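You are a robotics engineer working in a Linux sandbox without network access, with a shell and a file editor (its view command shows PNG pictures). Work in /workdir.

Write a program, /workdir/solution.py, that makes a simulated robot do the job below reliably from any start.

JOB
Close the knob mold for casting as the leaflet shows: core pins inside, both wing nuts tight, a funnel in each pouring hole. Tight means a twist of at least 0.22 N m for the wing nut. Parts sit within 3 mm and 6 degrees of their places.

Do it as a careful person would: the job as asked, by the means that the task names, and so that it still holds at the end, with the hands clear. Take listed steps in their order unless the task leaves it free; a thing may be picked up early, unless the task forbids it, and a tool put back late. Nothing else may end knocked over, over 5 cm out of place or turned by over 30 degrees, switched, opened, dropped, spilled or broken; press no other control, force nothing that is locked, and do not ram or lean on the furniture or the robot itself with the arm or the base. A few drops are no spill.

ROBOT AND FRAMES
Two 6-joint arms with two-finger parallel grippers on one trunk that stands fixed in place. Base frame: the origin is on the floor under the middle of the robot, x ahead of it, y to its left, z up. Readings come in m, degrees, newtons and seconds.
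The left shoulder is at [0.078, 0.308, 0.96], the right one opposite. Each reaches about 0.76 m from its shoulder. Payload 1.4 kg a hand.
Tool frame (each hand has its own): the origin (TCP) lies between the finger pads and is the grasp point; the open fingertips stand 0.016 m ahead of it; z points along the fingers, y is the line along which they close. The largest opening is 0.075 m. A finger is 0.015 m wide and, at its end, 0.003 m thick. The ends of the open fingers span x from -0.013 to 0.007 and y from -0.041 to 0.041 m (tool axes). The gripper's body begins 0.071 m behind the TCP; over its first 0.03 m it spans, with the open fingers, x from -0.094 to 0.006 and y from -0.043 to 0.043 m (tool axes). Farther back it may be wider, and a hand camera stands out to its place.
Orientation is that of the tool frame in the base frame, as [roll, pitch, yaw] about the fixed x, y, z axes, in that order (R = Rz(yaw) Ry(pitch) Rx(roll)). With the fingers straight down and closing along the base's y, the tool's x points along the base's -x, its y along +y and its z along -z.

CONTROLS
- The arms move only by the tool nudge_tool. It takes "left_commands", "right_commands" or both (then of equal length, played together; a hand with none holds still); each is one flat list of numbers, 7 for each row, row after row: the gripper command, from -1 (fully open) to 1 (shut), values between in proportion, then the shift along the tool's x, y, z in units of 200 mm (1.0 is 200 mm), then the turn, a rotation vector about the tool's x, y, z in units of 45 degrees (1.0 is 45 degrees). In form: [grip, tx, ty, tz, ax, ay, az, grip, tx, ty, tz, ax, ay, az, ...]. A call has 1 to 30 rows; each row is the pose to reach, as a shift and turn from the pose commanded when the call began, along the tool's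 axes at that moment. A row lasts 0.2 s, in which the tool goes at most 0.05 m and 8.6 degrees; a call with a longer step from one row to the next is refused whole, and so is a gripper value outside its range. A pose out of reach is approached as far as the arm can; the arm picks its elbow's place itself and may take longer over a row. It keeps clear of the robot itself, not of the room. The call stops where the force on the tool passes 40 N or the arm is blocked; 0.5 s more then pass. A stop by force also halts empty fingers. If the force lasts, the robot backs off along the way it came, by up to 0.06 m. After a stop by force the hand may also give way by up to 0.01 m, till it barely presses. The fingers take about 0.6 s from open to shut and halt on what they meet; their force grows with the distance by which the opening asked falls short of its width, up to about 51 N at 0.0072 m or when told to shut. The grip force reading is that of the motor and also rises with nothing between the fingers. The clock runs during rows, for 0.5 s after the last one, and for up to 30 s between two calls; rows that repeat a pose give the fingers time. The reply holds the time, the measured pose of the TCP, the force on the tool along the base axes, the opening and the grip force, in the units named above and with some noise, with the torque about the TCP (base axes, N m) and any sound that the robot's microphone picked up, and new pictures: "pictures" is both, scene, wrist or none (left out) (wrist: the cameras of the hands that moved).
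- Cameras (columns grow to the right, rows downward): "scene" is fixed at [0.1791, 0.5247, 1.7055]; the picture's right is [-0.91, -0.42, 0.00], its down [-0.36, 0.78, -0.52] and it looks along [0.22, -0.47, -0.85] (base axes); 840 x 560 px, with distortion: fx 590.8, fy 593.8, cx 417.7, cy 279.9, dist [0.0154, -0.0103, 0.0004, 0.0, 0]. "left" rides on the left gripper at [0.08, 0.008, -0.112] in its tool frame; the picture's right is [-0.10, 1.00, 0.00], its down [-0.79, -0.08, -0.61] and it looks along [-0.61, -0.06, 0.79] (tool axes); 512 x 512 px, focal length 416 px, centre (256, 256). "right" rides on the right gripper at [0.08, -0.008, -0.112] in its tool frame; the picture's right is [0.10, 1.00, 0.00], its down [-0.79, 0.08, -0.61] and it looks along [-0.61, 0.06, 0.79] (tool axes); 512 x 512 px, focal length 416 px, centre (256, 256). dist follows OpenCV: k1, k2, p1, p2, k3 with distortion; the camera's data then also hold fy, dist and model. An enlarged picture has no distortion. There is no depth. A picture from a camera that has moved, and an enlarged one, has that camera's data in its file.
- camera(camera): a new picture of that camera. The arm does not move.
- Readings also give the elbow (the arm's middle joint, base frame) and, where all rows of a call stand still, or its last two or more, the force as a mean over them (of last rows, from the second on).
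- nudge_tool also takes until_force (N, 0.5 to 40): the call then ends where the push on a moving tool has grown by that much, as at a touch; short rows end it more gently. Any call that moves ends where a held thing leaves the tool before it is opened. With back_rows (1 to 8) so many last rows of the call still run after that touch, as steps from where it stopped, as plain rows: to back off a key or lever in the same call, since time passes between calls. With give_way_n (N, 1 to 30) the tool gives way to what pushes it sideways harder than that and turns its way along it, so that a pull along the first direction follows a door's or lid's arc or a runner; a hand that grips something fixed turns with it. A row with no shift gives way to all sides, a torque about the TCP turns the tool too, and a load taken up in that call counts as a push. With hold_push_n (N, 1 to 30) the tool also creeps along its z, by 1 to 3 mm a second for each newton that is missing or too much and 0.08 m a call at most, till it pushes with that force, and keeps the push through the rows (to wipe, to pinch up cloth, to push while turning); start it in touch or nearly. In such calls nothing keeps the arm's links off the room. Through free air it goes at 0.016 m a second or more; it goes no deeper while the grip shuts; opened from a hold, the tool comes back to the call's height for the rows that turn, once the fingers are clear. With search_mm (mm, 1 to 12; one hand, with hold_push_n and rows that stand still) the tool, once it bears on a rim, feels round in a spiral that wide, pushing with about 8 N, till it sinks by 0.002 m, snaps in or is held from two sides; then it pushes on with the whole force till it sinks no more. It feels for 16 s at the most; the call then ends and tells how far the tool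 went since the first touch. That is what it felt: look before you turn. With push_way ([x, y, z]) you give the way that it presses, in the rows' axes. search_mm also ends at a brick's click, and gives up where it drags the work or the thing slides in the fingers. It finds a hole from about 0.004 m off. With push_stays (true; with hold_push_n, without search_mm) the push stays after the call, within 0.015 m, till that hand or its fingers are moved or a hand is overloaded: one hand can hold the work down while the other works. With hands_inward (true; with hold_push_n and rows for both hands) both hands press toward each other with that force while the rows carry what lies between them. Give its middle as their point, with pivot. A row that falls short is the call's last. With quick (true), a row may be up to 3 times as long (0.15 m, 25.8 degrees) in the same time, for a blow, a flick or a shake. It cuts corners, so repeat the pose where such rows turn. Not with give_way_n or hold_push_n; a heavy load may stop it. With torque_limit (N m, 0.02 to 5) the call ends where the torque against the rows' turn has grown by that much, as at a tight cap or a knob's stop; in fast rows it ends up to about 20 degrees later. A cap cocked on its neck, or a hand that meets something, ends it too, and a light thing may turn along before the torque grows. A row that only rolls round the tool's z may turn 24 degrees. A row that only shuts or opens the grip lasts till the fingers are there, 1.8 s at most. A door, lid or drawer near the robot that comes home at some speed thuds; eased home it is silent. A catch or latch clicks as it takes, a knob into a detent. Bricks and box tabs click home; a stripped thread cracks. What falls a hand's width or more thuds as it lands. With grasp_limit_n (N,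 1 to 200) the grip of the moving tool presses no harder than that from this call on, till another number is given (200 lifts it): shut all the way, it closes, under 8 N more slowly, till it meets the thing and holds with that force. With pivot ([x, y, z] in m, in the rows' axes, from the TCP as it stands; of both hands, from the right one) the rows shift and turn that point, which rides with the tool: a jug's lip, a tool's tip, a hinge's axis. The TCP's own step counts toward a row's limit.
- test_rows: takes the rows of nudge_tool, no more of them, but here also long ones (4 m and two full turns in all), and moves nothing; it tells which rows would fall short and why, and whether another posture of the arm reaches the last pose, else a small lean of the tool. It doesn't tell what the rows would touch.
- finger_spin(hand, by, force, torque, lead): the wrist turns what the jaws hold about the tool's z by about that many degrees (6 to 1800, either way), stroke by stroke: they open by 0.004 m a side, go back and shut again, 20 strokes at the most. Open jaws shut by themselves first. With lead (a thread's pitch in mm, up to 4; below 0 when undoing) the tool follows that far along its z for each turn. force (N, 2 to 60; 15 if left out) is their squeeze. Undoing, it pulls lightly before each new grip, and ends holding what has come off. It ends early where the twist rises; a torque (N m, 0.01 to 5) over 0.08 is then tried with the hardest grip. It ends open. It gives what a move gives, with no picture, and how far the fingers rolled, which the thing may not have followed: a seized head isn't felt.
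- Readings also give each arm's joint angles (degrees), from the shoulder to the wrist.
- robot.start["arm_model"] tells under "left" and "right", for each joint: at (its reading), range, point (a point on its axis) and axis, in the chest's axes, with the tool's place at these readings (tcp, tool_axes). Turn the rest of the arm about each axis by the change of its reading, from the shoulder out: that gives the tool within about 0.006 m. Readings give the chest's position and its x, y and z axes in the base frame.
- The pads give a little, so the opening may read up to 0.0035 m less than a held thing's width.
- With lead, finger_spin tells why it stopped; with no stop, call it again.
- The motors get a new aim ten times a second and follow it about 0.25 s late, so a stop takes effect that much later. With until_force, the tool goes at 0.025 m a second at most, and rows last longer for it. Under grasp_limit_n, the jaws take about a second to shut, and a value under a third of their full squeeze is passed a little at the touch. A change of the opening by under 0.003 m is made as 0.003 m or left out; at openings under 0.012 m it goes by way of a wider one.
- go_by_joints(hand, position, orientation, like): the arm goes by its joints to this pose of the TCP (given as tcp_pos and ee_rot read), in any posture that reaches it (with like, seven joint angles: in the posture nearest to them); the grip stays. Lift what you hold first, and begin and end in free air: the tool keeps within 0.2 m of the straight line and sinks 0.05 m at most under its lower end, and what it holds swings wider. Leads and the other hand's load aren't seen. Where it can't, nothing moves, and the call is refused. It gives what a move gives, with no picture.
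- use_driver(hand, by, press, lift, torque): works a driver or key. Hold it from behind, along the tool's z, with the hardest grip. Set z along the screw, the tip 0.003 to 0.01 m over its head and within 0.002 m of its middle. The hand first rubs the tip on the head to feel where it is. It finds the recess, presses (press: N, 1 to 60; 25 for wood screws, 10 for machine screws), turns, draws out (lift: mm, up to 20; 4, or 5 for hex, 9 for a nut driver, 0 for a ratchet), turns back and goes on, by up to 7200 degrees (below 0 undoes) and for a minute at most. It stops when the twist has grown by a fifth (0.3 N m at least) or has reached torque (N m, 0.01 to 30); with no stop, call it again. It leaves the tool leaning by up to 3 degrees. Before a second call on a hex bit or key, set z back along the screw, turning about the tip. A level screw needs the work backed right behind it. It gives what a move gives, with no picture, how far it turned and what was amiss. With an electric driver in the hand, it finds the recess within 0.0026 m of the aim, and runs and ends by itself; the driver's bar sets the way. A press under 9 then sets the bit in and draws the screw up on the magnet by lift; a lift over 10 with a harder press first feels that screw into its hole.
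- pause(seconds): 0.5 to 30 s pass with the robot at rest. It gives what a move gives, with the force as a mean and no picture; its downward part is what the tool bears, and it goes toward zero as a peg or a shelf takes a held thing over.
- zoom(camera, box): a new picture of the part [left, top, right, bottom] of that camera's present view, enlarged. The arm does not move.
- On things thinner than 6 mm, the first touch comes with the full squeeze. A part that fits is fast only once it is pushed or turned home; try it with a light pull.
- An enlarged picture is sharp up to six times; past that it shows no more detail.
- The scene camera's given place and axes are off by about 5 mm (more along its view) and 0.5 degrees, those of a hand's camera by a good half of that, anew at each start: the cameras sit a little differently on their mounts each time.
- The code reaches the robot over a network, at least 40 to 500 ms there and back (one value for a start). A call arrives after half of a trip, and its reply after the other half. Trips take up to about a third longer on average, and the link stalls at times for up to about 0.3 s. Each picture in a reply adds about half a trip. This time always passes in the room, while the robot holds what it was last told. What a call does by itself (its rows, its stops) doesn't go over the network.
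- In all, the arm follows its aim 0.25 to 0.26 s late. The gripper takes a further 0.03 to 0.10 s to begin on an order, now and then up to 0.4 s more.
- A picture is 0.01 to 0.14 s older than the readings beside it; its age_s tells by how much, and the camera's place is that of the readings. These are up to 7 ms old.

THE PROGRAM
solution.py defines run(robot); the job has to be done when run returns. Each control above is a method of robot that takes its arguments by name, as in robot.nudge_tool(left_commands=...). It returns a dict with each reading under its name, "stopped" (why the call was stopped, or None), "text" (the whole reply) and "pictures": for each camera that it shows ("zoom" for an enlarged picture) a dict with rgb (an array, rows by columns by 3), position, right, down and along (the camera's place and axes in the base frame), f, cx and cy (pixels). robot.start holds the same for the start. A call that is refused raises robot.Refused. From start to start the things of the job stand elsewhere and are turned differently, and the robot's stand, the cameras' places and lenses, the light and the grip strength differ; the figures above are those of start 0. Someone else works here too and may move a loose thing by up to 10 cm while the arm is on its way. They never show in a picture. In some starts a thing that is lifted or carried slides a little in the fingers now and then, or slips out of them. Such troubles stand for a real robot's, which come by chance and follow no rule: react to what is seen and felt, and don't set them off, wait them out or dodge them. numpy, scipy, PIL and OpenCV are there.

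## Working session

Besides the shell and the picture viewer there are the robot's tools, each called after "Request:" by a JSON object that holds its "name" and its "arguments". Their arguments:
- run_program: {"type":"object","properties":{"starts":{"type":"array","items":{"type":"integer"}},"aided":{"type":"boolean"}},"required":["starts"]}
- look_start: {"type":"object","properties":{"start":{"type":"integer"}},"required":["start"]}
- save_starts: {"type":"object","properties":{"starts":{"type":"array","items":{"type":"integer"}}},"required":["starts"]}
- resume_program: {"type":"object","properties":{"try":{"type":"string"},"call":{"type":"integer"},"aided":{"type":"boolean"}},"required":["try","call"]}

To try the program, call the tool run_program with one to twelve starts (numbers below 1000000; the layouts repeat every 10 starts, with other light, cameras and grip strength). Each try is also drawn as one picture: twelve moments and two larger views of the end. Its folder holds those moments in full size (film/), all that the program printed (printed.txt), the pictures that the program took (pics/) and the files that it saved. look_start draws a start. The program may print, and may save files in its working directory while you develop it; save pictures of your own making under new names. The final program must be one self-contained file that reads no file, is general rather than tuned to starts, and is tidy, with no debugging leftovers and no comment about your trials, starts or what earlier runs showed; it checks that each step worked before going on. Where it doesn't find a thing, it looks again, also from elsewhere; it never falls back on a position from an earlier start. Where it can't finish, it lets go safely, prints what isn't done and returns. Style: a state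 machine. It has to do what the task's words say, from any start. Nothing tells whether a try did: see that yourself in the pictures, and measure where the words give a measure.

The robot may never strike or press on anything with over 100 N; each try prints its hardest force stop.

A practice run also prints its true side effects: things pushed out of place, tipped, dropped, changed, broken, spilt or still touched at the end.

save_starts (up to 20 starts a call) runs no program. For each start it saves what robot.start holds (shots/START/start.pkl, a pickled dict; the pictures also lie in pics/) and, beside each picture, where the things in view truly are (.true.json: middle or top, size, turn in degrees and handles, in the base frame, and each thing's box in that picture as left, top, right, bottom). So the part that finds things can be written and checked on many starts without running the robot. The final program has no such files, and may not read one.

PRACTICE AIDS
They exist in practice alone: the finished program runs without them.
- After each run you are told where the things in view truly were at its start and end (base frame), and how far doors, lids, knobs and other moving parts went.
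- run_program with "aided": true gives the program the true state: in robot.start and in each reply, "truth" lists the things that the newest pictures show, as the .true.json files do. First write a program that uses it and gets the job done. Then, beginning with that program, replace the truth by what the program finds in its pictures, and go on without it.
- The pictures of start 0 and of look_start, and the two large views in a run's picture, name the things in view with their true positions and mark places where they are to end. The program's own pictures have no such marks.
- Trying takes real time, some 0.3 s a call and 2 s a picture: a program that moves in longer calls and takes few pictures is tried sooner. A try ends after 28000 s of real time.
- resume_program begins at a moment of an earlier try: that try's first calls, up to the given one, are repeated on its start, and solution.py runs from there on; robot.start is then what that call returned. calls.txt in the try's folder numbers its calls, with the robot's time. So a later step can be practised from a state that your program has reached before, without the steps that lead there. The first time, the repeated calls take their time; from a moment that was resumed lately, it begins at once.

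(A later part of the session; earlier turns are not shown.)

```bash
cd /workdir && cat src/a_geo.py src/b_shape.py src/c_parts.py src/d_view.py
```

```text
import time
from functools import lru_cache
from itertools import product

import cv2
import numpy as np
from scipy import ndimage
from scipy.spatial import ConvexHull
from scipy.spatial.transform import Rotation

MM = 1e-3
DEG = np.pi / 180
EX, EY, EZ = np.eye(3)


# ---------------------------------------------------------------- frames

def norm(v):
    return float(np.linalg.norm(v))


def unit(v):
    v = np.asarray(v, float)
    return v / np.maximum(np.linalg.norm(v, axis=-1, keepdims=True), 1e-12)


def rot(vector):
    return cv2.Rodrigues(np.asarray(vector, float))[0]


def rotvec(R):
    return Rotation.from_matrix(R).as_rotvec()


def frame(R=None, p=(0, 0, 0)):
    T = np.eye(4)
    if R is not None:
        T[:3, :3] = R
    T[:3, 3] = p
    return T


def shift(x=0.0, y=0.0, z=0.0):
    return frame(None, (x, y, z))


def turn(axis, angle):
    return frame(rot(np.asarray(axis, float) * angle))


def inv(T):
    return frame(T[:3, :3].T, -T[:3, :3].T @ T[:3, 3])


def apply(T, points):
    return np.asarray(points, float) @ T[:3, :3].T + T[:3, 3]


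def moved(T, step):
    """T shifted by step[:3] and turned about its own origin by step[3:], both in the outer axes."""
    return frame(rot(step[3:]) @ T[:3, :3], T[:3, 3] + step[:3])


def gap(A, B):
    """The step that takes B to A."""
    return np.r_[A[:3, 3] - B[:3, 3], rotvec(A[:3, :3] @ B[:3, :3].T)]


def raised(T, dz):
    return shift(z=dz) @ T


def heading(v):
    return float(np.arctan2(v[1], v[0]))


def wrap(angle, period=2 * np.pi):
    return (angle + period / 2) % period - period / 2


def tilt(T):
    return float(np.arccos(np.clip(T[2, 2], -1, 1)))


def aligning(a, b):
    """The smallest rotation that takes direction a to direction b."""
    axis = np.cross(a, b)
    return rot(unit(axis) * np.arctan2(norm(axis), np.dot(a, b)))


def levelled(T):
    return frame(aligning(T[:3, 2], EZ) @ T[:3, :3], T[:3, 3])


# ---------------------------------------------------------------- shapes

class Hull:
    """A convex solid, as its corners and its bounding planes."""

    def __init__(self, corners):
        hull = ConvexHull(corners)
        self.corners = np.asarray(corners, float)[hull.vertices]
        self.planes = np.unique(np.round(hull.equations, 7), axis=0)
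        self.centre = self.corners.mean(0)
        self.radius = float(np.linalg.norm(self.corners - self.centre, axis=1).max())

    def distance(self, points):
        """A lower bound of each point's distance from the solid; below zero inside it."""
        return (points @ self.planes[:, :3].T + self.planes[:, 3]).max(-1)

    def hides(self, eye, points, grow):
        """Whether the solid, grown by a margin, lies between the eye and each point."""
        start = self.planes[:, :3] @ eye + self.planes[:, 3] - grow
        slope = (points - eye) @ self.planes[:, :3].T
        slope = np.where(np.abs(slope) < 1e-12, 1e-12, slope)
        t = -start / slope
        enter = np.where(slope < 0, t, 0).max(1)
        leave = np.where(slope > 0, t, 1).min(1)
        return enter < np.minimum(leave, 1)


class Shape:
    """What a camera can see of a thing (edges, outlines of round bodies) and the solids it is made of.

    All building methods take millimetres."""

    def __init__(self, spacing=2.0):
        self.spacing = spacing
        self.edges = np.zeros((0, 13))    # point, tangent, normals of the two faces, weight
        self.cones = []
        self.hulls = []

    def _add(self, points, tangents, first, second, weight):
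        columns = np.broadcast_arrays(points * MM, unit(tangents), unit(first), unit(second))
        self.edges = np.vstack([self.edges, np.c_[np.hstack(columns), np.full(len(points), weight)]])

    def line(self, a, b, first, second, weight=1.0):
        a, b = np.array(a, float), np.array(b, float)
        count = max(2, int(norm(b - a) / self.spacing))
        along = (np.arange(count)[:, None] + 0.5) / count
        self._add(a + along * (b - a), b - a, first, second, weight)
        return self

    def ring(self, x, y, z, radius, first=(0, 1), second=(0, 1), weight=1.0):
        """A level circle; the normals of its two faces are given as (outward, upward)."""
        count = max(20, int(2 * np.pi * radius / min(self.spacing, 1.5)))
        a = np.arange(count) * 2 * np.pi / count
        out = np.c_[np.cos(a), np.sin(a), 0 * a]
        self._add((x, y, z) + radius * out, np.cross(EZ, out), first[0] * out + first[1] * EZ,
                  second[0] * out + second[1] * EZ, weight)
        return self

    def solid(self, corners):
        self.hulls.append(Hull(np.asarray(corners, float) * MM))
        return self

    def prism(self, outline, low, high, foot=0.5, weight=1.0):
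        """An upright prism over a convex, counter-clockwise outline."""
        outline = np.array(outline, float)
        sides = np.roll(outline, -1, 0) - outline
        normals = np.c_[sides[:, 1], -sides[:, 0], np.zeros(len(sides))]
        for i, (a, side) in enumerate(zip(outline, sides)):
            self.line((*a, high), (*(a + side), high), normals[i], EZ, weight)
            self.line((*a, low), (*a, high), normals[i], normals[i - 1], weight * 0.5)
            if foot:
                self.line((*a, low), (*(a + side), low), normals[i], -EZ, weight * foot)
        return self.solid([(*a, z) for a in outline for z in (low, high)])

    def box(self, length, width, low, high, x=0.0, y=0.0, foot=0.5, weight=1.0):
        signs = np.array([(-1, -1), (1, -1), (1, 1), (-1, 1)])
        return self.prism((x, y) + signs * (length / 2, width / 2), low, high, foot, weight)

    def lathe(self, profile, x=0.0, y=0.0, rings=None, weight=1.0):
        """A round body from its (radius, height) profile, bottom to top; rings weighs each circle."""
        profile = np.array(profile, float)
        steps = np.diff(profile, axis=0)
        normals = np.vstack([(0, -1), np.c_[steps[:, 1], -steps[:, 0]], (0, 1)])
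        a = np.arange(16) * np.pi / 8
        for i, (r, z) in enumerate(profile):
            if rings is None or rings[i]:
                self.ring(x, y, z, r, normals[i], normals[i + 1], weight * (1 if rings is None else rings[i]))
        for (r0, z0), (r1, z1) in zip(profile, profile[1:]):
            if z1 - z0 > 0.1:
                self.solid([(x + r * np.cos(t), y + r * np.sin(t), z) for t in a for r, z in ((r0, z0), (r1, z1))])
            if z1 - z0 > 2:
                count = max(2, int((z1 - z0) / min(self.spacing, 1.5)))
                self.cones.append((np.eye(4), np.array([x, y, r0, z0, r1, z1]) * MM, count, weight))
        return self

    def join(self, other, T):
        """Take in another shape that stands at T."""
        e = other.edges
        turned = [e[:, i:i + 3] @ T[:3, :3].T for i in (3, 6, 9)]
        self.edges = np.vstack([self.edges, np.c_[apply(T, e[:, :3]), np.hstack(turned), e[:, 12]]])
        self.cones += [(T @ F, *rest) for F, *rest in other.cones]
        self.hulls += [Hull(apply(T, hull.corners)) for hull in other.hulls]
        return self

    def squeezed(self, factor):
        """A copy that is narrower along y."""
        other = Shape()
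        other.edges = self.edges * np.r_[1, factor, np.ones(11)]
        other.cones = [(F, size * (1, factor, 1, 1, 1, 1), *rest) for F, size, *rest in self.cones]
        other.hulls = [Hull(hull.corners * (1, factor, 1)) for hull in self.hulls]
        return other

    def corners(self):
        return np.vstack([hull.corners for hull in self.hulls])

    def hides(self, eye, points, grow):
        hidden = np.zeros(len(points), bool)
        rays = unit(points - eye)
        for hull in self.hulls:
            off = np.linalg.norm(np.cross(rays, hull.centre - eye), axis=1)
            near = (off < hull.radius + 2 * abs(grow)) & ~hidden
            if near.any():
                hidden[near] = hull.hides(eye, points[near], grow)
        return hidden

    def contour(self, eye):
        """Points, tangents and weights of all the lines seen from a place in the shape's frame."""
        e = self.edges
        to_eye = unit(eye - e[:, :3])
        first, second = (e[:, 6:9] * to_eye).sum(1), (e[:, 9:12] * to_eye).sum(1)
        seen = np.maximum(first, second) > 0.08
        points, tangents, weights = [e[seen, :3]], [e[seen, 3:6]], [e[seen, 12]]
        for F, (x, y, r0, z0, r1, z1), count, weight in self.cones:
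            local = apply(inv(F), eye) - (x, y, 0)
            reach = r0 + (r1 - r0) * (local[2] - z0) / (z1 - z0)
            if abs(reach) >= norm(local[:2]):
                continue
            along = (np.arange(count)[:, None] + 0.5) / count
            for sign in (1, -1):
                angle = heading(local) + sign * np.arccos(reach / norm(local[:2]))
                out = np.array([np.cos(angle), np.sin(angle), 0])
                a, b = apply(F, [(x, y, z0) + r0 * out, (x, y, z1) + r1 * out])
                points.append(a + along * (b - a))
                tangents.append(np.tile(unit(b - a), (count, 1)))
                weights.append(np.full(count, weight))
        points, tangents, weights = np.vstack(points), np.vstack(tangents), np.concatenate(weights)
        seen = ~self.hides(eye, points + 0.3 * MM * unit(eye - points), -0.15 * MM)
        return points[seen], tangents[seen], weights[seen]


# ---------------------------------------------------------------- the parts (millimetres; origin under the middle)

TABLE_Z, MAT_Z = 0.740, 0.751
BASE_TOP, POCKET_FLOOR, STUD_TOP, STUD_X = 17.0, 13.0, 88.5, 82.0
PINK_TOP, TEAL_TOP, PLATE_TOP, CAVITY_X = 24.0, 27.7, 10.0, 24.0


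def base_shape():
    shape = Shape(3).box(210, 90, 0, BASE_TOP)
    rim = [(-55.6, -28.8), (55.6, -28.8), (55.6, 28.8), (-55.6, 28.8)]
    for a, b in zip(rim, rim[1:] + rim[:1]):
        shape.line((*a, BASE_TOP), (*b, BASE_TOP), EZ, EZ)
    for x in (-STUD_X, STUD_X):
        shape.lathe([(3.85, BASE_TOP + 6.5), (3.85, STUD_TOP - 1), (3, STUD_TOP)], x, rings=(0, 0, 1))
        shape.solid([(x + 7.5 * np.cos(a), 7.5 * np.sin(a), z) for a in np.arange(8) * np.pi / 4
                     for z in (BASE_TOP, BASE_TOP + 6.5)])
    return shape


def pink_shape():
    shape = Shape(2).box(110, 56, 0.4, PINK_TOP + 0.3)
    for x in (-1, 1):
        shape.ring(x * CAVITY_X, 0, PINK_TOP + 0.3, 12.1)
        for y in (-1, 1):
            shape.lathe([(4.8, PINK_TOP + 0.3), (2.6, PINK_TOP + 5.7)], 46 * x, 19 * y, weight=0.5)
    return shape


def teal_shape():
    shape = Shape(2).box(110, 56, 0, TEAL_TOP)
    return shape.ring(-CAVITY_X, 0, TEAL_TOP, 5.75).ring(CAVITY_X, 0, TEAL_TOP, 5.75)


def plate_shape():
    shape = Shape(3).box(200, 50, 0, PLATE_TOP)
    for x in (-1, 1):
        shape.ring(x * CAVITY_X, 0, PLATE_TOP, 5.8).ring(x * STUD_X, 0, PLATE_TOP, 4.9)
    return shape


def pin_shape():
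    profile = [(3.2, 0), (4, 0.8), (4, 10.4), (6, 10.4), (6, 28.4), (4.55, 30)]
    return Shape(0.8).lathe(profile, rings=(0.7, 0, 0, 1, 0.6, 0.6))


def funnel_shape():
    profile = [(4.2, 0), (4.95, 0.8), (4.95, 17), (7.85, 17), (17, 33), (17, 45)]
    return Shape(1.2).lathe(profile, rings=(0.7, 0, 0, 0.7, 0.1, 1)).ring(0, 0, 45, 15.3)


def nut_shape():
    shape = Shape(1).lathe([(8.3, 0), (8.3, 10.5)]).ring(0, 0, 10.5, 4.2).ring(0, 0, 0, 4.2, (0, -1), (0, -1))
    outline = [(6.2, 10.5), (7.8, 2.1), (12, 3.3), (21, 12.2), (22, 19.3), (18.2, 23), (11.3, 21.2)]
    wing = Shape(1).prism(outline, -1.8, 1.8, foot=1)
    for angle in (0, np.pi):
        shape.join(wing, turn(EZ, angle) @ turn(EX, np.pi / 2))
    return shape


def board_shape():
    """The work board with its two racks and the plate's rests; the origin is the middle of its mat."""
    shape = Shape(5).solid([(x, y, z) for x in (-160, 160) for y in (-330, 330) for z in (-11, 0)])
    mat = [(-156, -325), (156, -325), (156, 325), (-156, 325)]
    for a, b in zip(mat, mat[1:] + mat[:1]):
        shape.line((*a, 0), (*b, 0), EZ, EZ)
    shape.spacing = 3
    shape.box(110, 35, 0, 18.5, -65, -270).ring(-30, -270, 18.5, 5.8).ring(-100, -270, 18.5, 5.8)
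    shape.box(110, 28, 0, 10.5, -75, 160).ring(-40, 160, 10.5, 4.8).ring(-110, 160, 10.5, 4.8)
    return shape.box(70, 10, 0, 10, 100, -135, foot=0).box(70, 10, 0, 10, 100, -245, foot=0)


def leaflet_shape():
    """The leaflet on its prop; the origin is the middle of its lower edge, and it leans back along x."""
    shape = Shape(6).solid([(x, y, z) for x, z in ((0, 0), (193, 0), (134, 265)) for y in (-210, 210)])
    sheet = [(0, -210, 0), (0, 210, 0), (134, 210, 265), (134, -210, 265)]
    for a, b in zip(sheet, sheet[1:] + sheet[:1]):
        shape.line(a, b, (-2, 0, 1), (-2, 0, 1))
    return shape


# ---------------------------------------------------------------- the gripper (millimetres, tool frame)

def finger_lines(opening):
    """The fingers' outlines as the hand's own camera sees them."""
    shape = Shape(1.5)
    inner = np.array([(5.5, 0, 14.5), (-5.6, 0, 14), (-18.7, 0.3, 0.5), (-51.1, 2.4, -36.5)])
    outer = np.array([(5.5, 2.9, 14.5), (8.2, 6.2, -15.7), (9.1, 17.3, -43.5)])
    for side in (-1, 1):
        near, far = ((line + (0, opening / MM / 2, 0)) * (1, side, 1) for line in (inner, outer))
        for a, b in zip(near, near[1:]):
            shape.line(a, b, -side * EY, -side * EY)
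        for a, b in zip(far, far[1:]):
            shape.line(a, b, EX, EX)
        shape.line(near[0], far[0], EX, EX, 3)
    return shape


FINGER_CUTS = [(16, -6, 6, 3), (0, -19, 7, 4.6), (-16, -33, 8.2, 6.3), (-44, -58, 9, 17.5), (-66, -94, 9, 25)]


def gripper_solids(opening):
    """The fingers, from their cuts (z, least x, most x, thickness), and the gripper's body."""
    shape = Shape()
    half = opening / MM / 2
    for side in (-1, 1):
        for cuts in zip(FINGER_CUTS, FINGER_CUTS[1:]):
            shape.solid([(x, side * (half + y), z) for z, *ends, thick in cuts for x in ends for y in (0, thick)])
    wide = max(48, half + 25)
    return shape.solid([(x, y, z) for x in (-94, 8) for y in (-wide, wide) for z in (-64, -100)])


@lru_cache(maxsize=64)
def gripper_points(opening):
    """Points on the skin of the fingers, the gripper, its camera and the wrist."""
    half = opening / MM / 2
    points = []
    depths, least, most, thick = np.array(FINGER_CUTS[::-1], float).T
    for z in (15, 10, 4, -3, -10, -18, -26, -34, -42, -50, -58, -66):
        a, b, t = (np.interp(z, depths, column) for column in (least, most, thick))
        points += [(x, side * (half + y), z) for x in np.linspace(a, b, int((b - a) / 8) + 2)
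                   for y in (0, t) for side in (-1, 1)]
    for xs, ys, zs in (((-94, 8), (-50, 50), (-66, -102)), ((-78, -10), (-34, 34), (-102, -215)),
                       ((8, 66), (-12, 12), (-106, -145)), ((66, 98), (-22, 22), (-98, -132))):
        grid = np.stack(np.meshgrid(*(np.linspace(a, b, int(abs(b - a) / 11) + 2) for a, b in (xs, ys, zs))), -1)
        skin = np.ones(grid.shape[:3], bool)
        skin[1:-1, 1:-1, 1:] = False
        points += list(grid[skin])
    return np.array(points) * MM


# ---------------------------------------------------------------- pictures and edge fitting

class View:
    """One picture, the pose of its camera, and the things known to stand in the way."""

    def __init__(self, picture, pose=None):
        self.rgb = np.ascontiguousarray(picture['rgb'][..., :3])
        self.f = np.array([picture['f'], picture.get('fy', picture['f'])], float)
        self.centre = np.array([picture['cx'], picture['cy']], float) - 0.5
        if picture.get('dist') is not None:
            K = np.array([[self.f[0], 0, self.centre[0]], [0, self.f[1], self.centre[1]], [0, 0, 1]])
            self.rgb = cv2.undistort(self.rgb, K, np.array(picture['dist'], float))
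        if pose is None:
            U, _, V = np.linalg.svd(np.array([picture['right'], picture['down'], picture['along']], float).T)
            pose = frame(U @ V, picture['position'])
        self.pose = pose
        self.size = np.array(self.rgb.shape[1::-1])
        self.screens = []
        self._smooth = {}

    def smooth(self, sigma):
        if sigma not in self._smooth:
            self._smooth[sigma] = cv2.GaussianBlur(self.rgb.astype(np.float32), (0, 0), sigma)
        return self._smooth[sigma]

    def local(self, points):
        return (np.asarray(points, float) - self.pose[:3, 3]) @ self.pose[:3, :3]

    def project(self, points):
        c = self.local(points)
        return c[..., :2] / np.maximum(c[..., 2:], 1e-3) * self.f + self.centre

    def ray(self, pixels):
        flat = (np.asarray(pixels, float) - self.centre) / self.f
        return np.concatenate([flat, np.ones_like(flat[..., :1])], -1) @ self.pose[:3, :3].T

    def on_level(self, pixels, z):
        ray = self.ray(pixels)
        return self.pose[:3, 3] + ray * (z - self.pose[2, 3]) / np.minimum(ray[..., 2:], -1e-3)

    def scale(self, point):
        """Pixels to the metre at a point."""
        return self.f[0] / max(self.local(point)[2], 0.02)

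    def shows(self, points, own=None, border=3):
        """Which points lie in the picture with no known thing (but their own) in front of them."""
        pixels = self.project(points)
        seen = ((pixels > border) & (pixels < self.size - 1 - border)).all(1) & (self.local(points)[:, 2] > 0.02)
        for name, shape, T, grow in self.screens:
            if name != own and seen.any():
                back = inv(T)
                seen[seen] = ~shape.hides(apply(back, self.pose[:3, 3]), apply(back, points[seen]), grow)
        return seen

    def visible(self, shape, T, own=None):
        points, tangents, weights = shape.contour(apply(inv(T), self.pose[:3, 3]))
        seen = self.shows(apply(T, points), own)
        return points[seen], tangents[seen], weights[seen]

    def normals(self, points, tangents):
        """The pixels of points on lines, and the lines' normals in the picture."""
        pixels = self.project(points)
        along = unit(self.project(points + 0.1 * MM * tangents) - pixels)
        return pixels, np.stack([-along[..., 1], along[..., 0]], -1)

    def sample(self, pixels, sigma):
        pixels = pixels.astype(np.float32)
        return cv2.remap(self.smooth(sigma), pixels[..., 0], pixels[..., 1], cv2.INTER_LINEAR,
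                         borderMode=cv2.BORDER_REPLICATE)

    def steps(self, pixels, normals, reach):
        """How sharply the colour changes at each pixel's distance along the normals."""
        offsets = np.arange(-reach - 1, reach + 2, dtype=float)
        across = np.c_[normals[:, 1], -normals[:, 0]]
        line = pixels[:, None] + offsets[None, :, None] * normals[:, None]
        colour = sum(self.sample(line + side * across[:, None], 0.8) for side in (-1.5, 0, 1.5)) / 3
        change = (colour[:, 2:] - colour[:, :-2]) / 2
        level = colour[:, 1:-1].mean(-1)
        return np.linalg.norm(change, axis=-1) * np.sqrt(128 / (level + 20))

    def edges_near(self, pixels, normals, reach):
        """For each pixel, the distance along its normal to the likeliest edge, and that edge's strength."""
        span = int(np.ceil(reach)) + 1
        strength = self.steps(pixels, normals, span)
        left, middle, right = strength[:, :-2], strength[:, 1:-1], strength[:, 2:]
        offsets = np.arange(-span + 1, span)
        merit = np.where((middle >= left) & (middle > right), middle / (middle + 2 * EDGE_STEP), 0)
        best = (merit * np.exp(-0.5 * (offsets / (0.8 * reach)) ** 2)).argmax(1)
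        rows = np.arange(len(pixels))
        a, b, c = left[rows, best], middle[rows, best], right[rows, best]
        found = merit[rows, best] > 0
        fine = np.where(found, 0.5 * (a - c) / np.minimum(a - 2 * b + c, -1e-6), 0)
        return offsets[best] + fine, np.where(found, b, 0)


EDGE_STEP = 4.0     # a colour step per pixel that counts as a fair edge


def edge_terms(view, shape, T, reach, own=None):
    """Misses (pixels) of the shape's lines at T, their slopes against a step of T, weights and strengths."""
    points, tangents, weights = view.visible(shape, T, own)
    if len(points) < 4:
        return np.zeros(0), np.zeros((0, 6)), np.zeros(0), np.zeros(0)
    world = apply(T, points)
    pixels, normals = view.normals(world, tangents @ T[:3, :3].T)
    miss, strength = view.edges_near(pixels, normals, reach)
    c = view.local(world)
    scaled = normals * view.f
    slope = np.c_[scaled / c[:, 2:], -(scaled * c[:, :2]).sum(1) / c[:, 2] ** 2] @ view.pose[:3, :3].T
    return miss, np.c_[slope, np.cross(world - T[:3, 3], slope)], weights, strength


def trust(miss, strength, reach):
    return strength ** 2 / (strength ** 2 + EDGE_STEP ** 2) / (1 + (miss / max(0.3 * reach, 0.6)) ** 2) ** 2


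def spread(position, angle, axes=None):
    """A prior on a pose, from standard deviations in mm and degrees along the given axes."""
    sigma = np.r_[np.broadcast_to(position, 3) * MM, np.broadcast_to(angle, 3) * DEG]
    B = np.kron(np.eye(2), np.eye(3) if axes is None else axes)
    return B @ np.diag(sigma ** -2.0) @ B.T


class Fit:
    """A pose fitted to edges: the share of its lines that were found, and how well each way is known."""

    def __init__(self, pose, support, count, information):
        self.pose, self.support, self.count, self.information = pose, support, count, information


def fit_pose(views, shape, start, prior, reach=3 * MM, own=None, expected=None):
    """Move a shape from its start until its lines lie on the pictures' edges."""
    T = start
    expected = start if expected is None else expected
    for stage in (1, 1, 0.7, 0.5, 0.35, 0.25, 0.15, 0, 0):
        rows = []
        for view in views:
            pixels = float(np.clip(stage * reach * view.scale(T[:3, 3]), 2.5, 60))
            miss, slope, weights, strength = edge_terms(view, shape, T, pixels, own)
            rows.append((miss, slope, weights, strength, np.full(len(miss), pixels)))
        miss, slope, weights, strength, pixels = (np.concatenate(column) for column in zip(*rows))
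        if len(miss) < 8:
            return Fit(T, 0.0, len(miss), np.zeros((6, 6)))
        step = np.zeros(6)
        noise = np.maximum(0.3 * pixels, 1.0)
        for _ in range(3):
            left = (miss - slope @ step) / np.maximum(0.3 * pixels, 0.6)
            w = weights * strength ** 2 / (strength ** 2 + EDGE_STEP ** 2) / (1 + left ** 2) ** 2 / noise ** 2
            information = slope.T @ (slope * w[:, None])
            step = np.linalg.solve(information + prior, slope.T @ (w * miss) + prior @ gap(expected, T))
        T = moved(T, step)
    found = (np.abs(miss - slope @ step) < 1.3) & (strength > 0.6 * EDGE_STEP)
    return Fit(T, float(weights[found].sum() / weights.sum()), len(miss), information)


def edge_maps(view, cell):
    """Edge strength (0 to 1) for eight directions, at one value per cell of pixels."""
    small = cv2.resize(view.smooth(0.8), None, fx=1 / cell, fy=1 / cell, interpolation=cv2.INTER_AREA)
    gain = np.sqrt(128 / (small.mean(-1) + 20)) / 8
    gx, gy = cv2.Sobel(small, -1, 1, 0), cv2.Sobel(small, -1, 0, 1)
    maps = []
    for angle in np.arange(8) * np.pi / 8:
        across, along = (np.linalg.norm(gx * np.cos(a) + gy * np.sin(a), axis=-1) * gain
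                         for a in (angle, angle + np.pi / 2))
        strength = np.maximum(across - along, 0)
        maps.append(cv2.GaussianBlur(strength / (strength + 2 * EDGE_STEP), (0, 0), 0.6))
    return np.array(maps, np.float32)


def search_pose(view, shape, poses, radius, own=None, level=True, keep=1, cell=None):
    """The best of some poses, each slid about by up to a radius (on a level, or across the view)."""
    scale = view.scale(poses[0][:3, 3])
    cell = cell or int(np.clip(round(radius * scale / 18), 2, 6))
    span = int(np.clip(radius * scale / cell, 1, 40))
    maps = np.pad(edge_maps(view, cell), ((0, 0), (span, span), (span, span)), constant_values=0.1)
    windows = np.lib.stride_tricks.sliding_window_view(maps, (2 * span + 1,) * 2, axis=(1, 2))
    dv, du = np.mgrid[-span:span + 1, -span:span + 1]
    favour = 1 - 0.1 * (du ** 2 + dv ** 2) / span ** 2
    results = []
    for T in poses:
        points, tangents, weights = view.visible(shape, T, own)
        if len(points) < 12:
            continue
        every = len(points) // 250 + 1
        world, weights = apply(T, points[::every]), weights[::every]
        pixels, normals = view.normals(world, tangents[::every] @ T[:3, :3].T)
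        u, v = np.minimum((pixels + 0.5) // cell, np.array(windows.shape[2:0:-1]) - 1).astype(int).T
        way = np.round(np.arctan2(normals[:, 1], normals[:, 0]) * 8 / np.pi).astype(int) % 8
        score = np.tensordot(weights, windows[way, v, u], 1) / (weights.sum() + 5) * favour
        best = np.unravel_index(score.argmax(), score.shape)
        middle = world.mean(0)
        pixel = view.project(middle) + cell * np.array([du[best], dv[best]])
        if level:
            there = view.on_level(pixel, middle[2])
        else:
            there = view.pose[:3, 3] + unit(view.ray(pixel)) * norm(middle - view.pose[:3, 3])
        results.append((float(score[best]), shift(*(there - middle)) @ T))
    return sorted(results, key=lambda result: -result[0])[:keep]
```

```bash
cd /workdir && cat src/e_kinds.py src/f_kin.py src/g_arm.py src/h_room.py
```

```text
# ---------------------------------------------------------------- how each kind of part is held and how it rests

class Grasp:
    """The tool's pose in a part's frame, the part's width there, and how far to open for it."""

    def __init__(self, pose, width, opening, cost=0.0, final=True):
        self.pose, self.width, self.opening, self.cost, self.final = pose, width, opening, cost, final


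class Kind:
    """A kind of part: its shape, the turns that leave it unchanged, its grasps and its ways of resting."""

    def __init__(self, name, shape, twins):
        self.name, self.shape = name, shape
        self.twins = np.array([turn(EZ, 2 * np.pi * i / twins) for i in range(twins)])
        self.round = twins > 2
        self.corners = shape.corners()
        self.middle = (self.corners.min(0) + self.corners.max(0)) / 2
        self.grasps, self.rests = [], []

    def _offer(self, grasp):
        points = apply(grasp.pose, gripper_points(grasp.opening))
        if min(hull.distance(points).min() for hull in self.shape.hulls) > 2 * MM:
            self.grasps.append(grasp)

    def pinched(self, closing, height, width, depths, pitches, final=70):
        """Add grasps that close along an axis at a height, with the fingertips so deep past that point.

        Those pitched by more than final degrees only serve to move the part elsewhere."""
        down = frame(np.column_stack([np.cross(closing, -EZ), closing, -EZ]), (0, 0, height * MM))
        for depth, pitch, (spare, cost) in product(depths, pitches, ((14, 0), (7, 3))):
            pose = down @ turn(EY, -pitch * DEG) @ shift(z=(depth - 14.5) * MM)
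            self._offer(Grasp(pose, width * MM, (width + spare) * MM, cost + 0.25 * (max(depths) - depth),
                              abs(pitch) <= final))
        return self

    def clasped(self, width, floors, offset):
        """Add grasps across a block, with the lowest fingertip at a floor; rolled ones reach farther."""
        tips = np.array([(x, y, 15) for x in (-6, 6) for y in (-40, 40)]) * MM
        for (rank, floor), pitch, roll, x in product(enumerate(floors), range(-30, 56, 10), (0, -7, 7, -14, 14, -21, 21),
                                                     (0, -offset, offset)):
            pose = turn(EY, np.pi - pitch * DEG) @ turn(EX, roll * DEG) @ shift(z=-7 * MM)
            pose = shift(x * MM, 0, (floor - min(0.35 * abs(roll), 4.5)) * MM - apply(pose, tips)[:, 2].min()) @ pose
            self._offer(Grasp(pose, width * MM, 0.075, 1.5 * rank + abs(roll) / 5 + 1.5 * (x != 0)))
        return self

    def grounded(self, angle):
        """The pose of the part, turned about its x axis, with its lowest point on the origin's level."""
        T = turn(EX, angle * DEG)
        middle = apply(T, self.middle)
        return shift(-middle[0], -middle[1], -apply(T, self.corners)[:, 2].min()) @ T

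    def rests_at(self, angle, put=None):
        """Add a way of resting, and the slants at which the part may be let go to end that way."""
        self.rests.append((self.grounded(angle), [self.grounded(a) for a in put or (angle,)]))
        return self


PINK = Kind('pink mold half', pink_shape(), 2).clasped(56, [7], 25).rests_at(0)
TEAL = Kind('teal mold half', teal_shape(), 2).clasped(56, [6], 25).rests_at(0)
PLATE = Kind('clamp plate', plate_shape(), 2).clasped(50, [-4, 1], 40).rests_at(0)
PIN = Kind('core pin', pin_shape(), 24).pinched(EY, 22, 12, [7, 1], range(-120, 121, 5)).rests_at(90)
FUNNEL = Kind('funnel', funnel_shape(), 24).pinched(EY, 39, 34, [10], range(-120, 121, 5)).rests_at(70)
NUT = Kind('wing nut', nut_shape(), 2).pinched(EY, 6, 16.6, [4], range(-30, 41, 5))
NUT.pinched(EX, 17.5, 44, [5], range(-130, 131, 10), final=-1).rests_at(90).rests_at(0, (0, 20, -20))
BASE = Kind('clamp base', base_shape(), 2)
BOARD = Kind('board', board_shape(), 1)
LEAFLET = Kind('leaflet', leaflet_shape(), 1)


# ---------------------------------------------------------------- arm kinematics

class Chain:
    """The six joints of one arm, in radians and in the base frame."""

    USED = [0, 1, 3, 4, 5, 6]

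    def __init__(self, start, hand):
        model = start['arm_model'][hand]
        chest = frame(np.array(start['chest axes'], float).T, start['chest position'])
        self.at = np.array(model['at'])[self.USED] * DEG
        self.range = np.array(model['range'])[self.USED] * DEG
        self.points = apply(chest, np.array(model['point'])[self.USED])
        self.axes = unit(np.array(model['axis'])[self.USED] @ chest[:3, :3].T)
        U, _, V = np.linalg.svd(np.array(model['tool_axes'], float).T)
        self.tool = chest @ frame(U @ V, model['tcp'])
        foot, shoulder, elbow, wrist = self.points[:4]
        self.foot = np.array([foot[0], foot[1], shoulder[2]])
        self.lead = norm((shoulder - foot)[:2])
        self.upper, self.fore = norm(elbow - shoulder), norm(wrist - elbow)
        cross = self.points[4] + self.axes[4] * np.dot(self.points[5] - self.points[4], self.axes[4])
        self.neck = norm(cross - wrist)
        self.cross = apply(inv(self.tool), cross)
        self.signs = np.array([np.sign(self.axes[0][2]), 1, 1, 1, 0, -np.sign(self.axes[5] @ self.tool[:3, 2])])
        self.signs[4] = np.sign(self.axes[4] @ np.cross(self.tool[:3, 2], self.axes[3]))
        self.zero = np.zeros(6)
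        self.zero = wrap(self.at - self.solve(self.tool))

    def links(self, q):
        """The tool's pose, and a point on and the direction of each joint's axis."""
        T = np.eye(4)
        points, axes = np.zeros((6, 3)), np.zeros((6, 3))
        for i in range(6):
            points[i], axes[i] = apply(T, self.points[i]), T[:3, :3] @ self.axes[i]
            R = rot(self.axes[i] * (q[i] - self.at[i]))
            T = T @ frame(R, self.points[i] - R @ self.points[i])
        return T @ self.tool, points, axes

    def pose(self, q):
        return self.links(q)[0]

    def solve(self, T):
        """Joint angles (elbow up) for tool poses; toward a pose out of reach the arm is all but straight."""
        x, z = T[..., :3, 0], T[..., :3, 2]
        cross = T[..., :3, :3] @ self.cross + T[..., :3, 3] - self.foot
        bearing = np.arctan2(cross[..., 1], cross[..., 0])
        out = np.stack([np.cos(bearing), np.sin(bearing), 0 * bearing], -1)
        side = np.cross(EZ, out)
        lean = np.arcsin(np.clip((z * side).sum(-1), -1, 1))
        dip = np.arctan2((z * out).sum(-1), z[..., 2]) % (2 * np.pi)
        r = (cross * out).sum(-1) - self.neck * np.sin(dip) - self.lead
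        h = cross[..., 2] - self.neck * np.cos(dip)
        fold = (r * r + h * h - self.upper ** 2 - self.fore ** 2) / (2 * self.upper * self.fore)
        bend = np.arccos(np.clip(fold, -1, np.cos(8 * DEG)))
        lift = np.arctan2(r, h) - np.arctan2(self.fore * np.sin(bend), self.upper + self.fore * np.cos(bend))
        back = unit(np.cross(side, z))
        roll = np.arctan2((np.cross(x, back) * z).sum(-1), (x * back).sum(-1))
        return np.stack([bearing, lift, bend, dip - lift - bend, lean, roll], -1) * self.signs + self.zero

    def room(self, q):
        """How far (radians) the tightest joint is from its limit; a straight elbow counts as a limit."""
        room = np.minimum(q - self.range[:, 0], self.range[:, 1] - q).min(-1)
        return np.minimum(room, 0.5 * (q[..., 2] - self.zero[2] - 14 * DEG))

    def jacobian(self, q):
        T, points, axes = self.links(q)
        return np.vstack([np.cross(axes, T[:3, 3] - points).T, axes.T])


# ---------------------------------------------------------------- one arm

class Arm:
    """An arm and its camera. Poses are true ones; joint angles are as the motors read them."""

    MOUNTS = {'left': ((-28.45, -31.38, 91.8), (80.3, 7.9, -111.6)),
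              'right': ((-30.56, -27.78, 81.12), (80.3, -7.9, -111.0))}
    PLAY = np.array([0.21, 0.06, 0.03, 0.03, 0.15, 0.06]) * DEG
    DOUBT = np.r_[np.full(6, 2 * DEG), np.full(3, 12 * MM), np.full(3, 0.7 * DEG)]

    def __init__(self, robot, hand):
        self.robot, self.hand = robot, hand
        self.chain = Chain(robot.start, hand)
        self.reply = robot.start
        self.errors = np.zeros(12)      # joint offsets, shift of the foot, turn of the tool
        self.mount = frame(rot(np.array(self.MOUNTS[hand][0]) * DEG), np.array(self.MOUNTS[hand][1]) * MM)
        self.aim = self.read()          # the joints as last commanded
        self.link = self.read()         # where the links stand, within the play of their gears
        self.friction = np.array([0.25, 0.7, 0.55, 0.42, 0.42, 0.42]) * DEG     # how far a motor trails its aim
        self.droop, self.droop_gain = np.zeros(6), np.full(6, 0.5)              # and how far it is off besides
        self.grip = -1.0
        self.load = None                # the thing in the fingers, and its pose in the tool's frame

    # -- readings

    def value(self, name):
        return np.array(self.reply[f'{self.hand}_{name}'], float)

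    def read(self):
        R = Rotation.from_euler('xyz', self.value('ee_rot'), degrees=True).as_matrix()
        return self.chain.solve(frame(R, self.value('tcp_pos')))

    def opening(self):
        return float(self.value('opening'))

    def pose(self, q=None, errors=None):
        q, e = self.link if q is None else q, self.errors if errors is None else errors
        return shift(*e[6:9]) @ self.chain.pose(q + e[:6]) @ frame(rot(e[9:]))

    def joints(self, T):
        e = self.errors
        return self.chain.solve(shift(*-e[6:9]) @ T @ frame(rot(-e[9:]))) - e[:6]

    def room(self, T):
        q = self.joints(T)
        return np.minimum(self.chain.room(q), self.chain.room(q + self.errors[:6]))

    def calibrate(self, sightings, landmark):
        """Fit the arm's errors to sightings (joints, pose in the camera's frame) of a known landmark."""
        def misses(errors):
            return np.array([gap(self.pose(q, errors) @ self.mount @ seen, landmark) for q, seen in sightings]) \
                / np.repeat([1.5 * MM, 0.35 * DEG], 3)

        for round_ in range(6):
            miss = misses(self.errors)
            slope = np.stack([(misses(self.errors + 1e-5 * e) - miss) / 1e-5 for e in np.eye(12)], -1)
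            weight = 1 / (1 + (miss ** 2).mean(1) / (4 if round_ > 1 else 1e4))
            A, b = (slope * np.sqrt(weight)[:, None, None]).reshape(-1, 12), (miss * np.sqrt(weight)[:, None]).ravel()
            prior = self.DOUBT ** -2.0
            self.errors = self.errors - np.linalg.solve(A.T @ A + np.diag(prior), A.T @ b + prior * self.errors)
        return np.sqrt((misses(self.errors) ** 2).mean(1))

    # -- pictures

    def picture(self, points=None, least=96):
        """A picture from the hand, enlarged to the given points; the hand itself is noted as being in the way."""
        T = self.pose()
        camera = T @ self.mount
        box = None
        if points is not None:
            whole = View(self.robot.start['pictures'][self.hand], camera)
            pixels = np.clip(whole.project(points), 0, 511)
            side = float(np.clip(np.ptp(pixels, axis=0).max(), least, 512))
            corner = np.clip((pixels.min(0) + pixels.max(0) - side) / 2, 0, 512 - side)
            box = [int(v) for v in (*corner, *(corner + side))] if side < 440 else None
        if box:
            view = View(self.robot.zoom(camera=self.hand, box=box)['pictures']['zoom'], camera)
        else:
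            view = View(self.robot.camera(camera=self.hand)['pictures'][self.hand], camera)
        view.screens.append((self, gripper_solids(self.opening()), T, 1.0 * MM))
        return view

    # -- motion

    def follow(self, motor, link, aim):
        """Where motors and links come to stand for an aim."""
        motor = np.clip(motor, aim - self.droop - self.friction, aim - self.droop + self.friction)
        return motor, np.clip(link, motor - self.PLAY, motor + self.PLAY)

    def play(self, aims, free=True, **options):
        """Run through aims for the joints, one to a row. Returns why the run was stopped, if it was."""
        aims, last = list(aims), self.aim
        rows = []
        for q in aims:
            way = gap(self.chain.pose(q), self.chain.pose(last))
            count = int(max(1, np.ceil(norm(way[:3]) / 0.045), np.ceil(norm(way[3:]) / (8 * DEG))))
            rows += [last + (q - last) * (i + 1) / count for i in range(count)]
            last = q
        motor, link, side = self.read(), self.link, np.zeros(6)
        for first in range(0, len(rows), 30):
            back, commands = inv(self.chain.pose(self.aim)), []
            for q in rows[first:first + 30]:
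                step = back @ self.chain.pose(q)
                commands += [self.grip, *(step[:3, 3] / 0.2), *(rotvec(step[:3, :3]) / (45 * DEG))]
                before = motor
                motor, link = self.follow(motor, link, q)
                side = np.where(motor != before, np.sign(motor - before), side)
            self.reply = self.robot.nudge_tool(**{f'{self.hand}_commands': [float(v) for v in commands]}, **options)
            self.aim = q
            if self.reply['stopped']:
                self.lost_track()
                return self.reply['stopped']
        self.link = np.clip(link, self.read() - self.PLAY, self.read() + self.PLAY)
        if free:
            miss = np.abs(side) * (motor - self.read())
            self.droop += self.droop_gain * miss
            self.friction = np.clip(self.friction + 0.12 * side * miss * (self.droop_gain < 0.3), 0.1 * DEG, 1.5 * DEG)
            self.droop_gain = np.where(side != 0, np.maximum(0.55 * self.droop_gain, 0.2), self.droop_gain)
        return None

    def lost_track(self):
        self.aim, self.link = self.read(), self.read()
        self.droop_gain = np.full(6, 0.9)

    def lead(self, path):
        """The aims that take the links along a path, in spite of friction and play."""
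        motor, link, aim, aims = self.read(), self.link, self.aim, []
        for q in path:
            aim = np.where(np.abs(q - link) > 0.04 * DEG,
                           q + self.droop + np.sign(q - link) * (self.friction + self.PLAY), aim)
            motor, link = self.follow(motor, link, aim)
            aims.append(aim)
        return aims

    def line(self, a, b, step=25 * MM):
        """Joint angles along the straight line between two poses, without the first."""
        way = gap(b, a)
        count = int(max(1, np.ceil(norm(way[:3]) / step), np.ceil(norm(way[3:]) / (5 * DEG))))
        return list(self.joints(np.array([moved(a, way * (i + 1) / count) for i in range(count)])))

    def glide(self, T, step=25 * MM, **options):
        return self.play(self.lead(self.line(self.pose(), T, step)), **options)

    def reach(self, T, within=1.0 * MM, tries=3):
        """Glide to a pose in free air, and again while it is missed."""
        for _ in range(tries):
            if self.glide(T, 12 * MM):
                return False
            if norm(gap(self.pose(), T)[:3]) < within:
                return True
        return False

    def set_opening(self, opening, **options):
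        self.grip = float(np.clip(1 - 2 * opening / 0.075, -1, 1))
        return self.play([self.aim], free=False, **options)


# ---------------------------------------------------------------- what stands on the table

class Thing:
    def __init__(self, kind, pose):
        self.kind, self.pose, self.shape = kind, pose, kind.shape
        self.seat = None        # its pose on the base, once it is put in

    def middle(self):
        return apply(self.pose, self.kind.middle)

    def corners(self, margin=0.0):
        """The corners of a box around the thing."""
        low, high = self.kind.corners.min(0) - margin, self.kind.corners.max(0) + margin
        return apply(self.pose, list(product(*zip(low, high))))


class Relief:
    """How high things stand over each spot of the table."""

    CELL, ORIGIN, SIZE = 2 * MM, np.array([-0.1, -0.9]), (560, 920)

    def __init__(self, things, board):
        self.board = board
        self.height = np.full(self.SIZE, TABLE_Z, np.float32)
        self.spots = np.stack(np.mgrid[:self.SIZE[0], :self.SIZE[1]], -1) * self.CELL + self.ORIGIN
        across = np.abs((self.spots - board[:2, 3]) @ board[:2, 1])
        self.height[across > 0.365] = TABLE_Z + 0.1         # whatever stands beside the board
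        self.height[self.spots[..., 0] < 0.15] = 0.9        # the robot's own stand
        for thing in things:
            for hull in thing.kind.shape.hulls:
                self._raise(hull, thing.pose)
        self.grown = [cv2.dilate(self.height, cv2.getStructuringElement(cv2.MORPH_ELLIPSE, (size, size)))
                      for size in (3, 7, 15)]

    def floor(self, height):
        """Take every spot to be filled up to a height."""
        self.grown = [np.maximum(grown, np.float32(height)) for grown in self.grown]

    def _cells(self, points):
        return tuple(np.clip((points[..., k] - float(self.ORIGIN[k])) / self.CELL + 0.5, 0, self.SIZE[k] - 1)
                     .astype(np.int32) for k in range(2))

    def _raise(self, hull, T):
        i, j = self._cells(apply(T, hull.corners))
        window = np.s_[i.min():i.max() + 1, j.min():j.max() + 1]
        normals = hull.planes[:, :3] @ T[:3, :3].T
        up = np.where(np.abs(normals[:, 2]) < 1e-6, 1e-6, normals[:, 2])
        bound = (normals @ T[:3, 3] - hull.planes[:, 3] + 0.3 * MM - self.spots[window] @ normals[:, :2].T) / up
        top, bottom = bound[..., up > 0].min(-1), bound[..., up < 0].max(-1)
        self.height[window] = np.where(top >= bottom, np.maximum(self.height[window], top), self.height[window])

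    def at(self, points, level=0):
        return self.grown[level][self._cells(np.asarray(points))]

    def gaps(self, poses, points, margins=0.0):
        """For each pose, the least height of its points over the relief, grown by 2, 6 and 14 mm."""
        gaps = np.zeros((len(poses), 3))
        points = np.c_[points, np.ones(len(points))].astype(np.float32)
        for first in range(0, len(poses), 200):
            world = points @ np.asarray(poses[first:first + 200], np.float32)[:, :3].transpose(0, 2, 1)
            i, j = self._cells(world)
            cells, bottom = i * self.SIZE[1] + j, world[..., 2] - np.float32(margins)
            for level, grown in enumerate(self.grown):
                gaps[first:first + 200, level] = (bottom - grown.take(cells)).min(1)
        return gaps

    def crowding(self, poses, opening):
        """A cost for each pose of the hand, infinite where it would touch something."""
        points = gripper_points(opening)
        far = np.linalg.norm(points - (0, 0, 0.015), axis=1) - opening / 2
        margins = 0.04 * np.maximum(far, 0)
        gaps = np.zeros((len(poses), 3))
        for some in (np.s_[::23], np.s_[::1]):
            free = gaps[:, 0] >= 0
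            gaps[free] = self.gaps(poses[free], points[some], margins[some])
        return np.where(gaps[:, 0] < 0, np.inf, 3.0 * (gaps[:, 1] < 0) + 0.7 * (gaps[:, 2] < 0))
```

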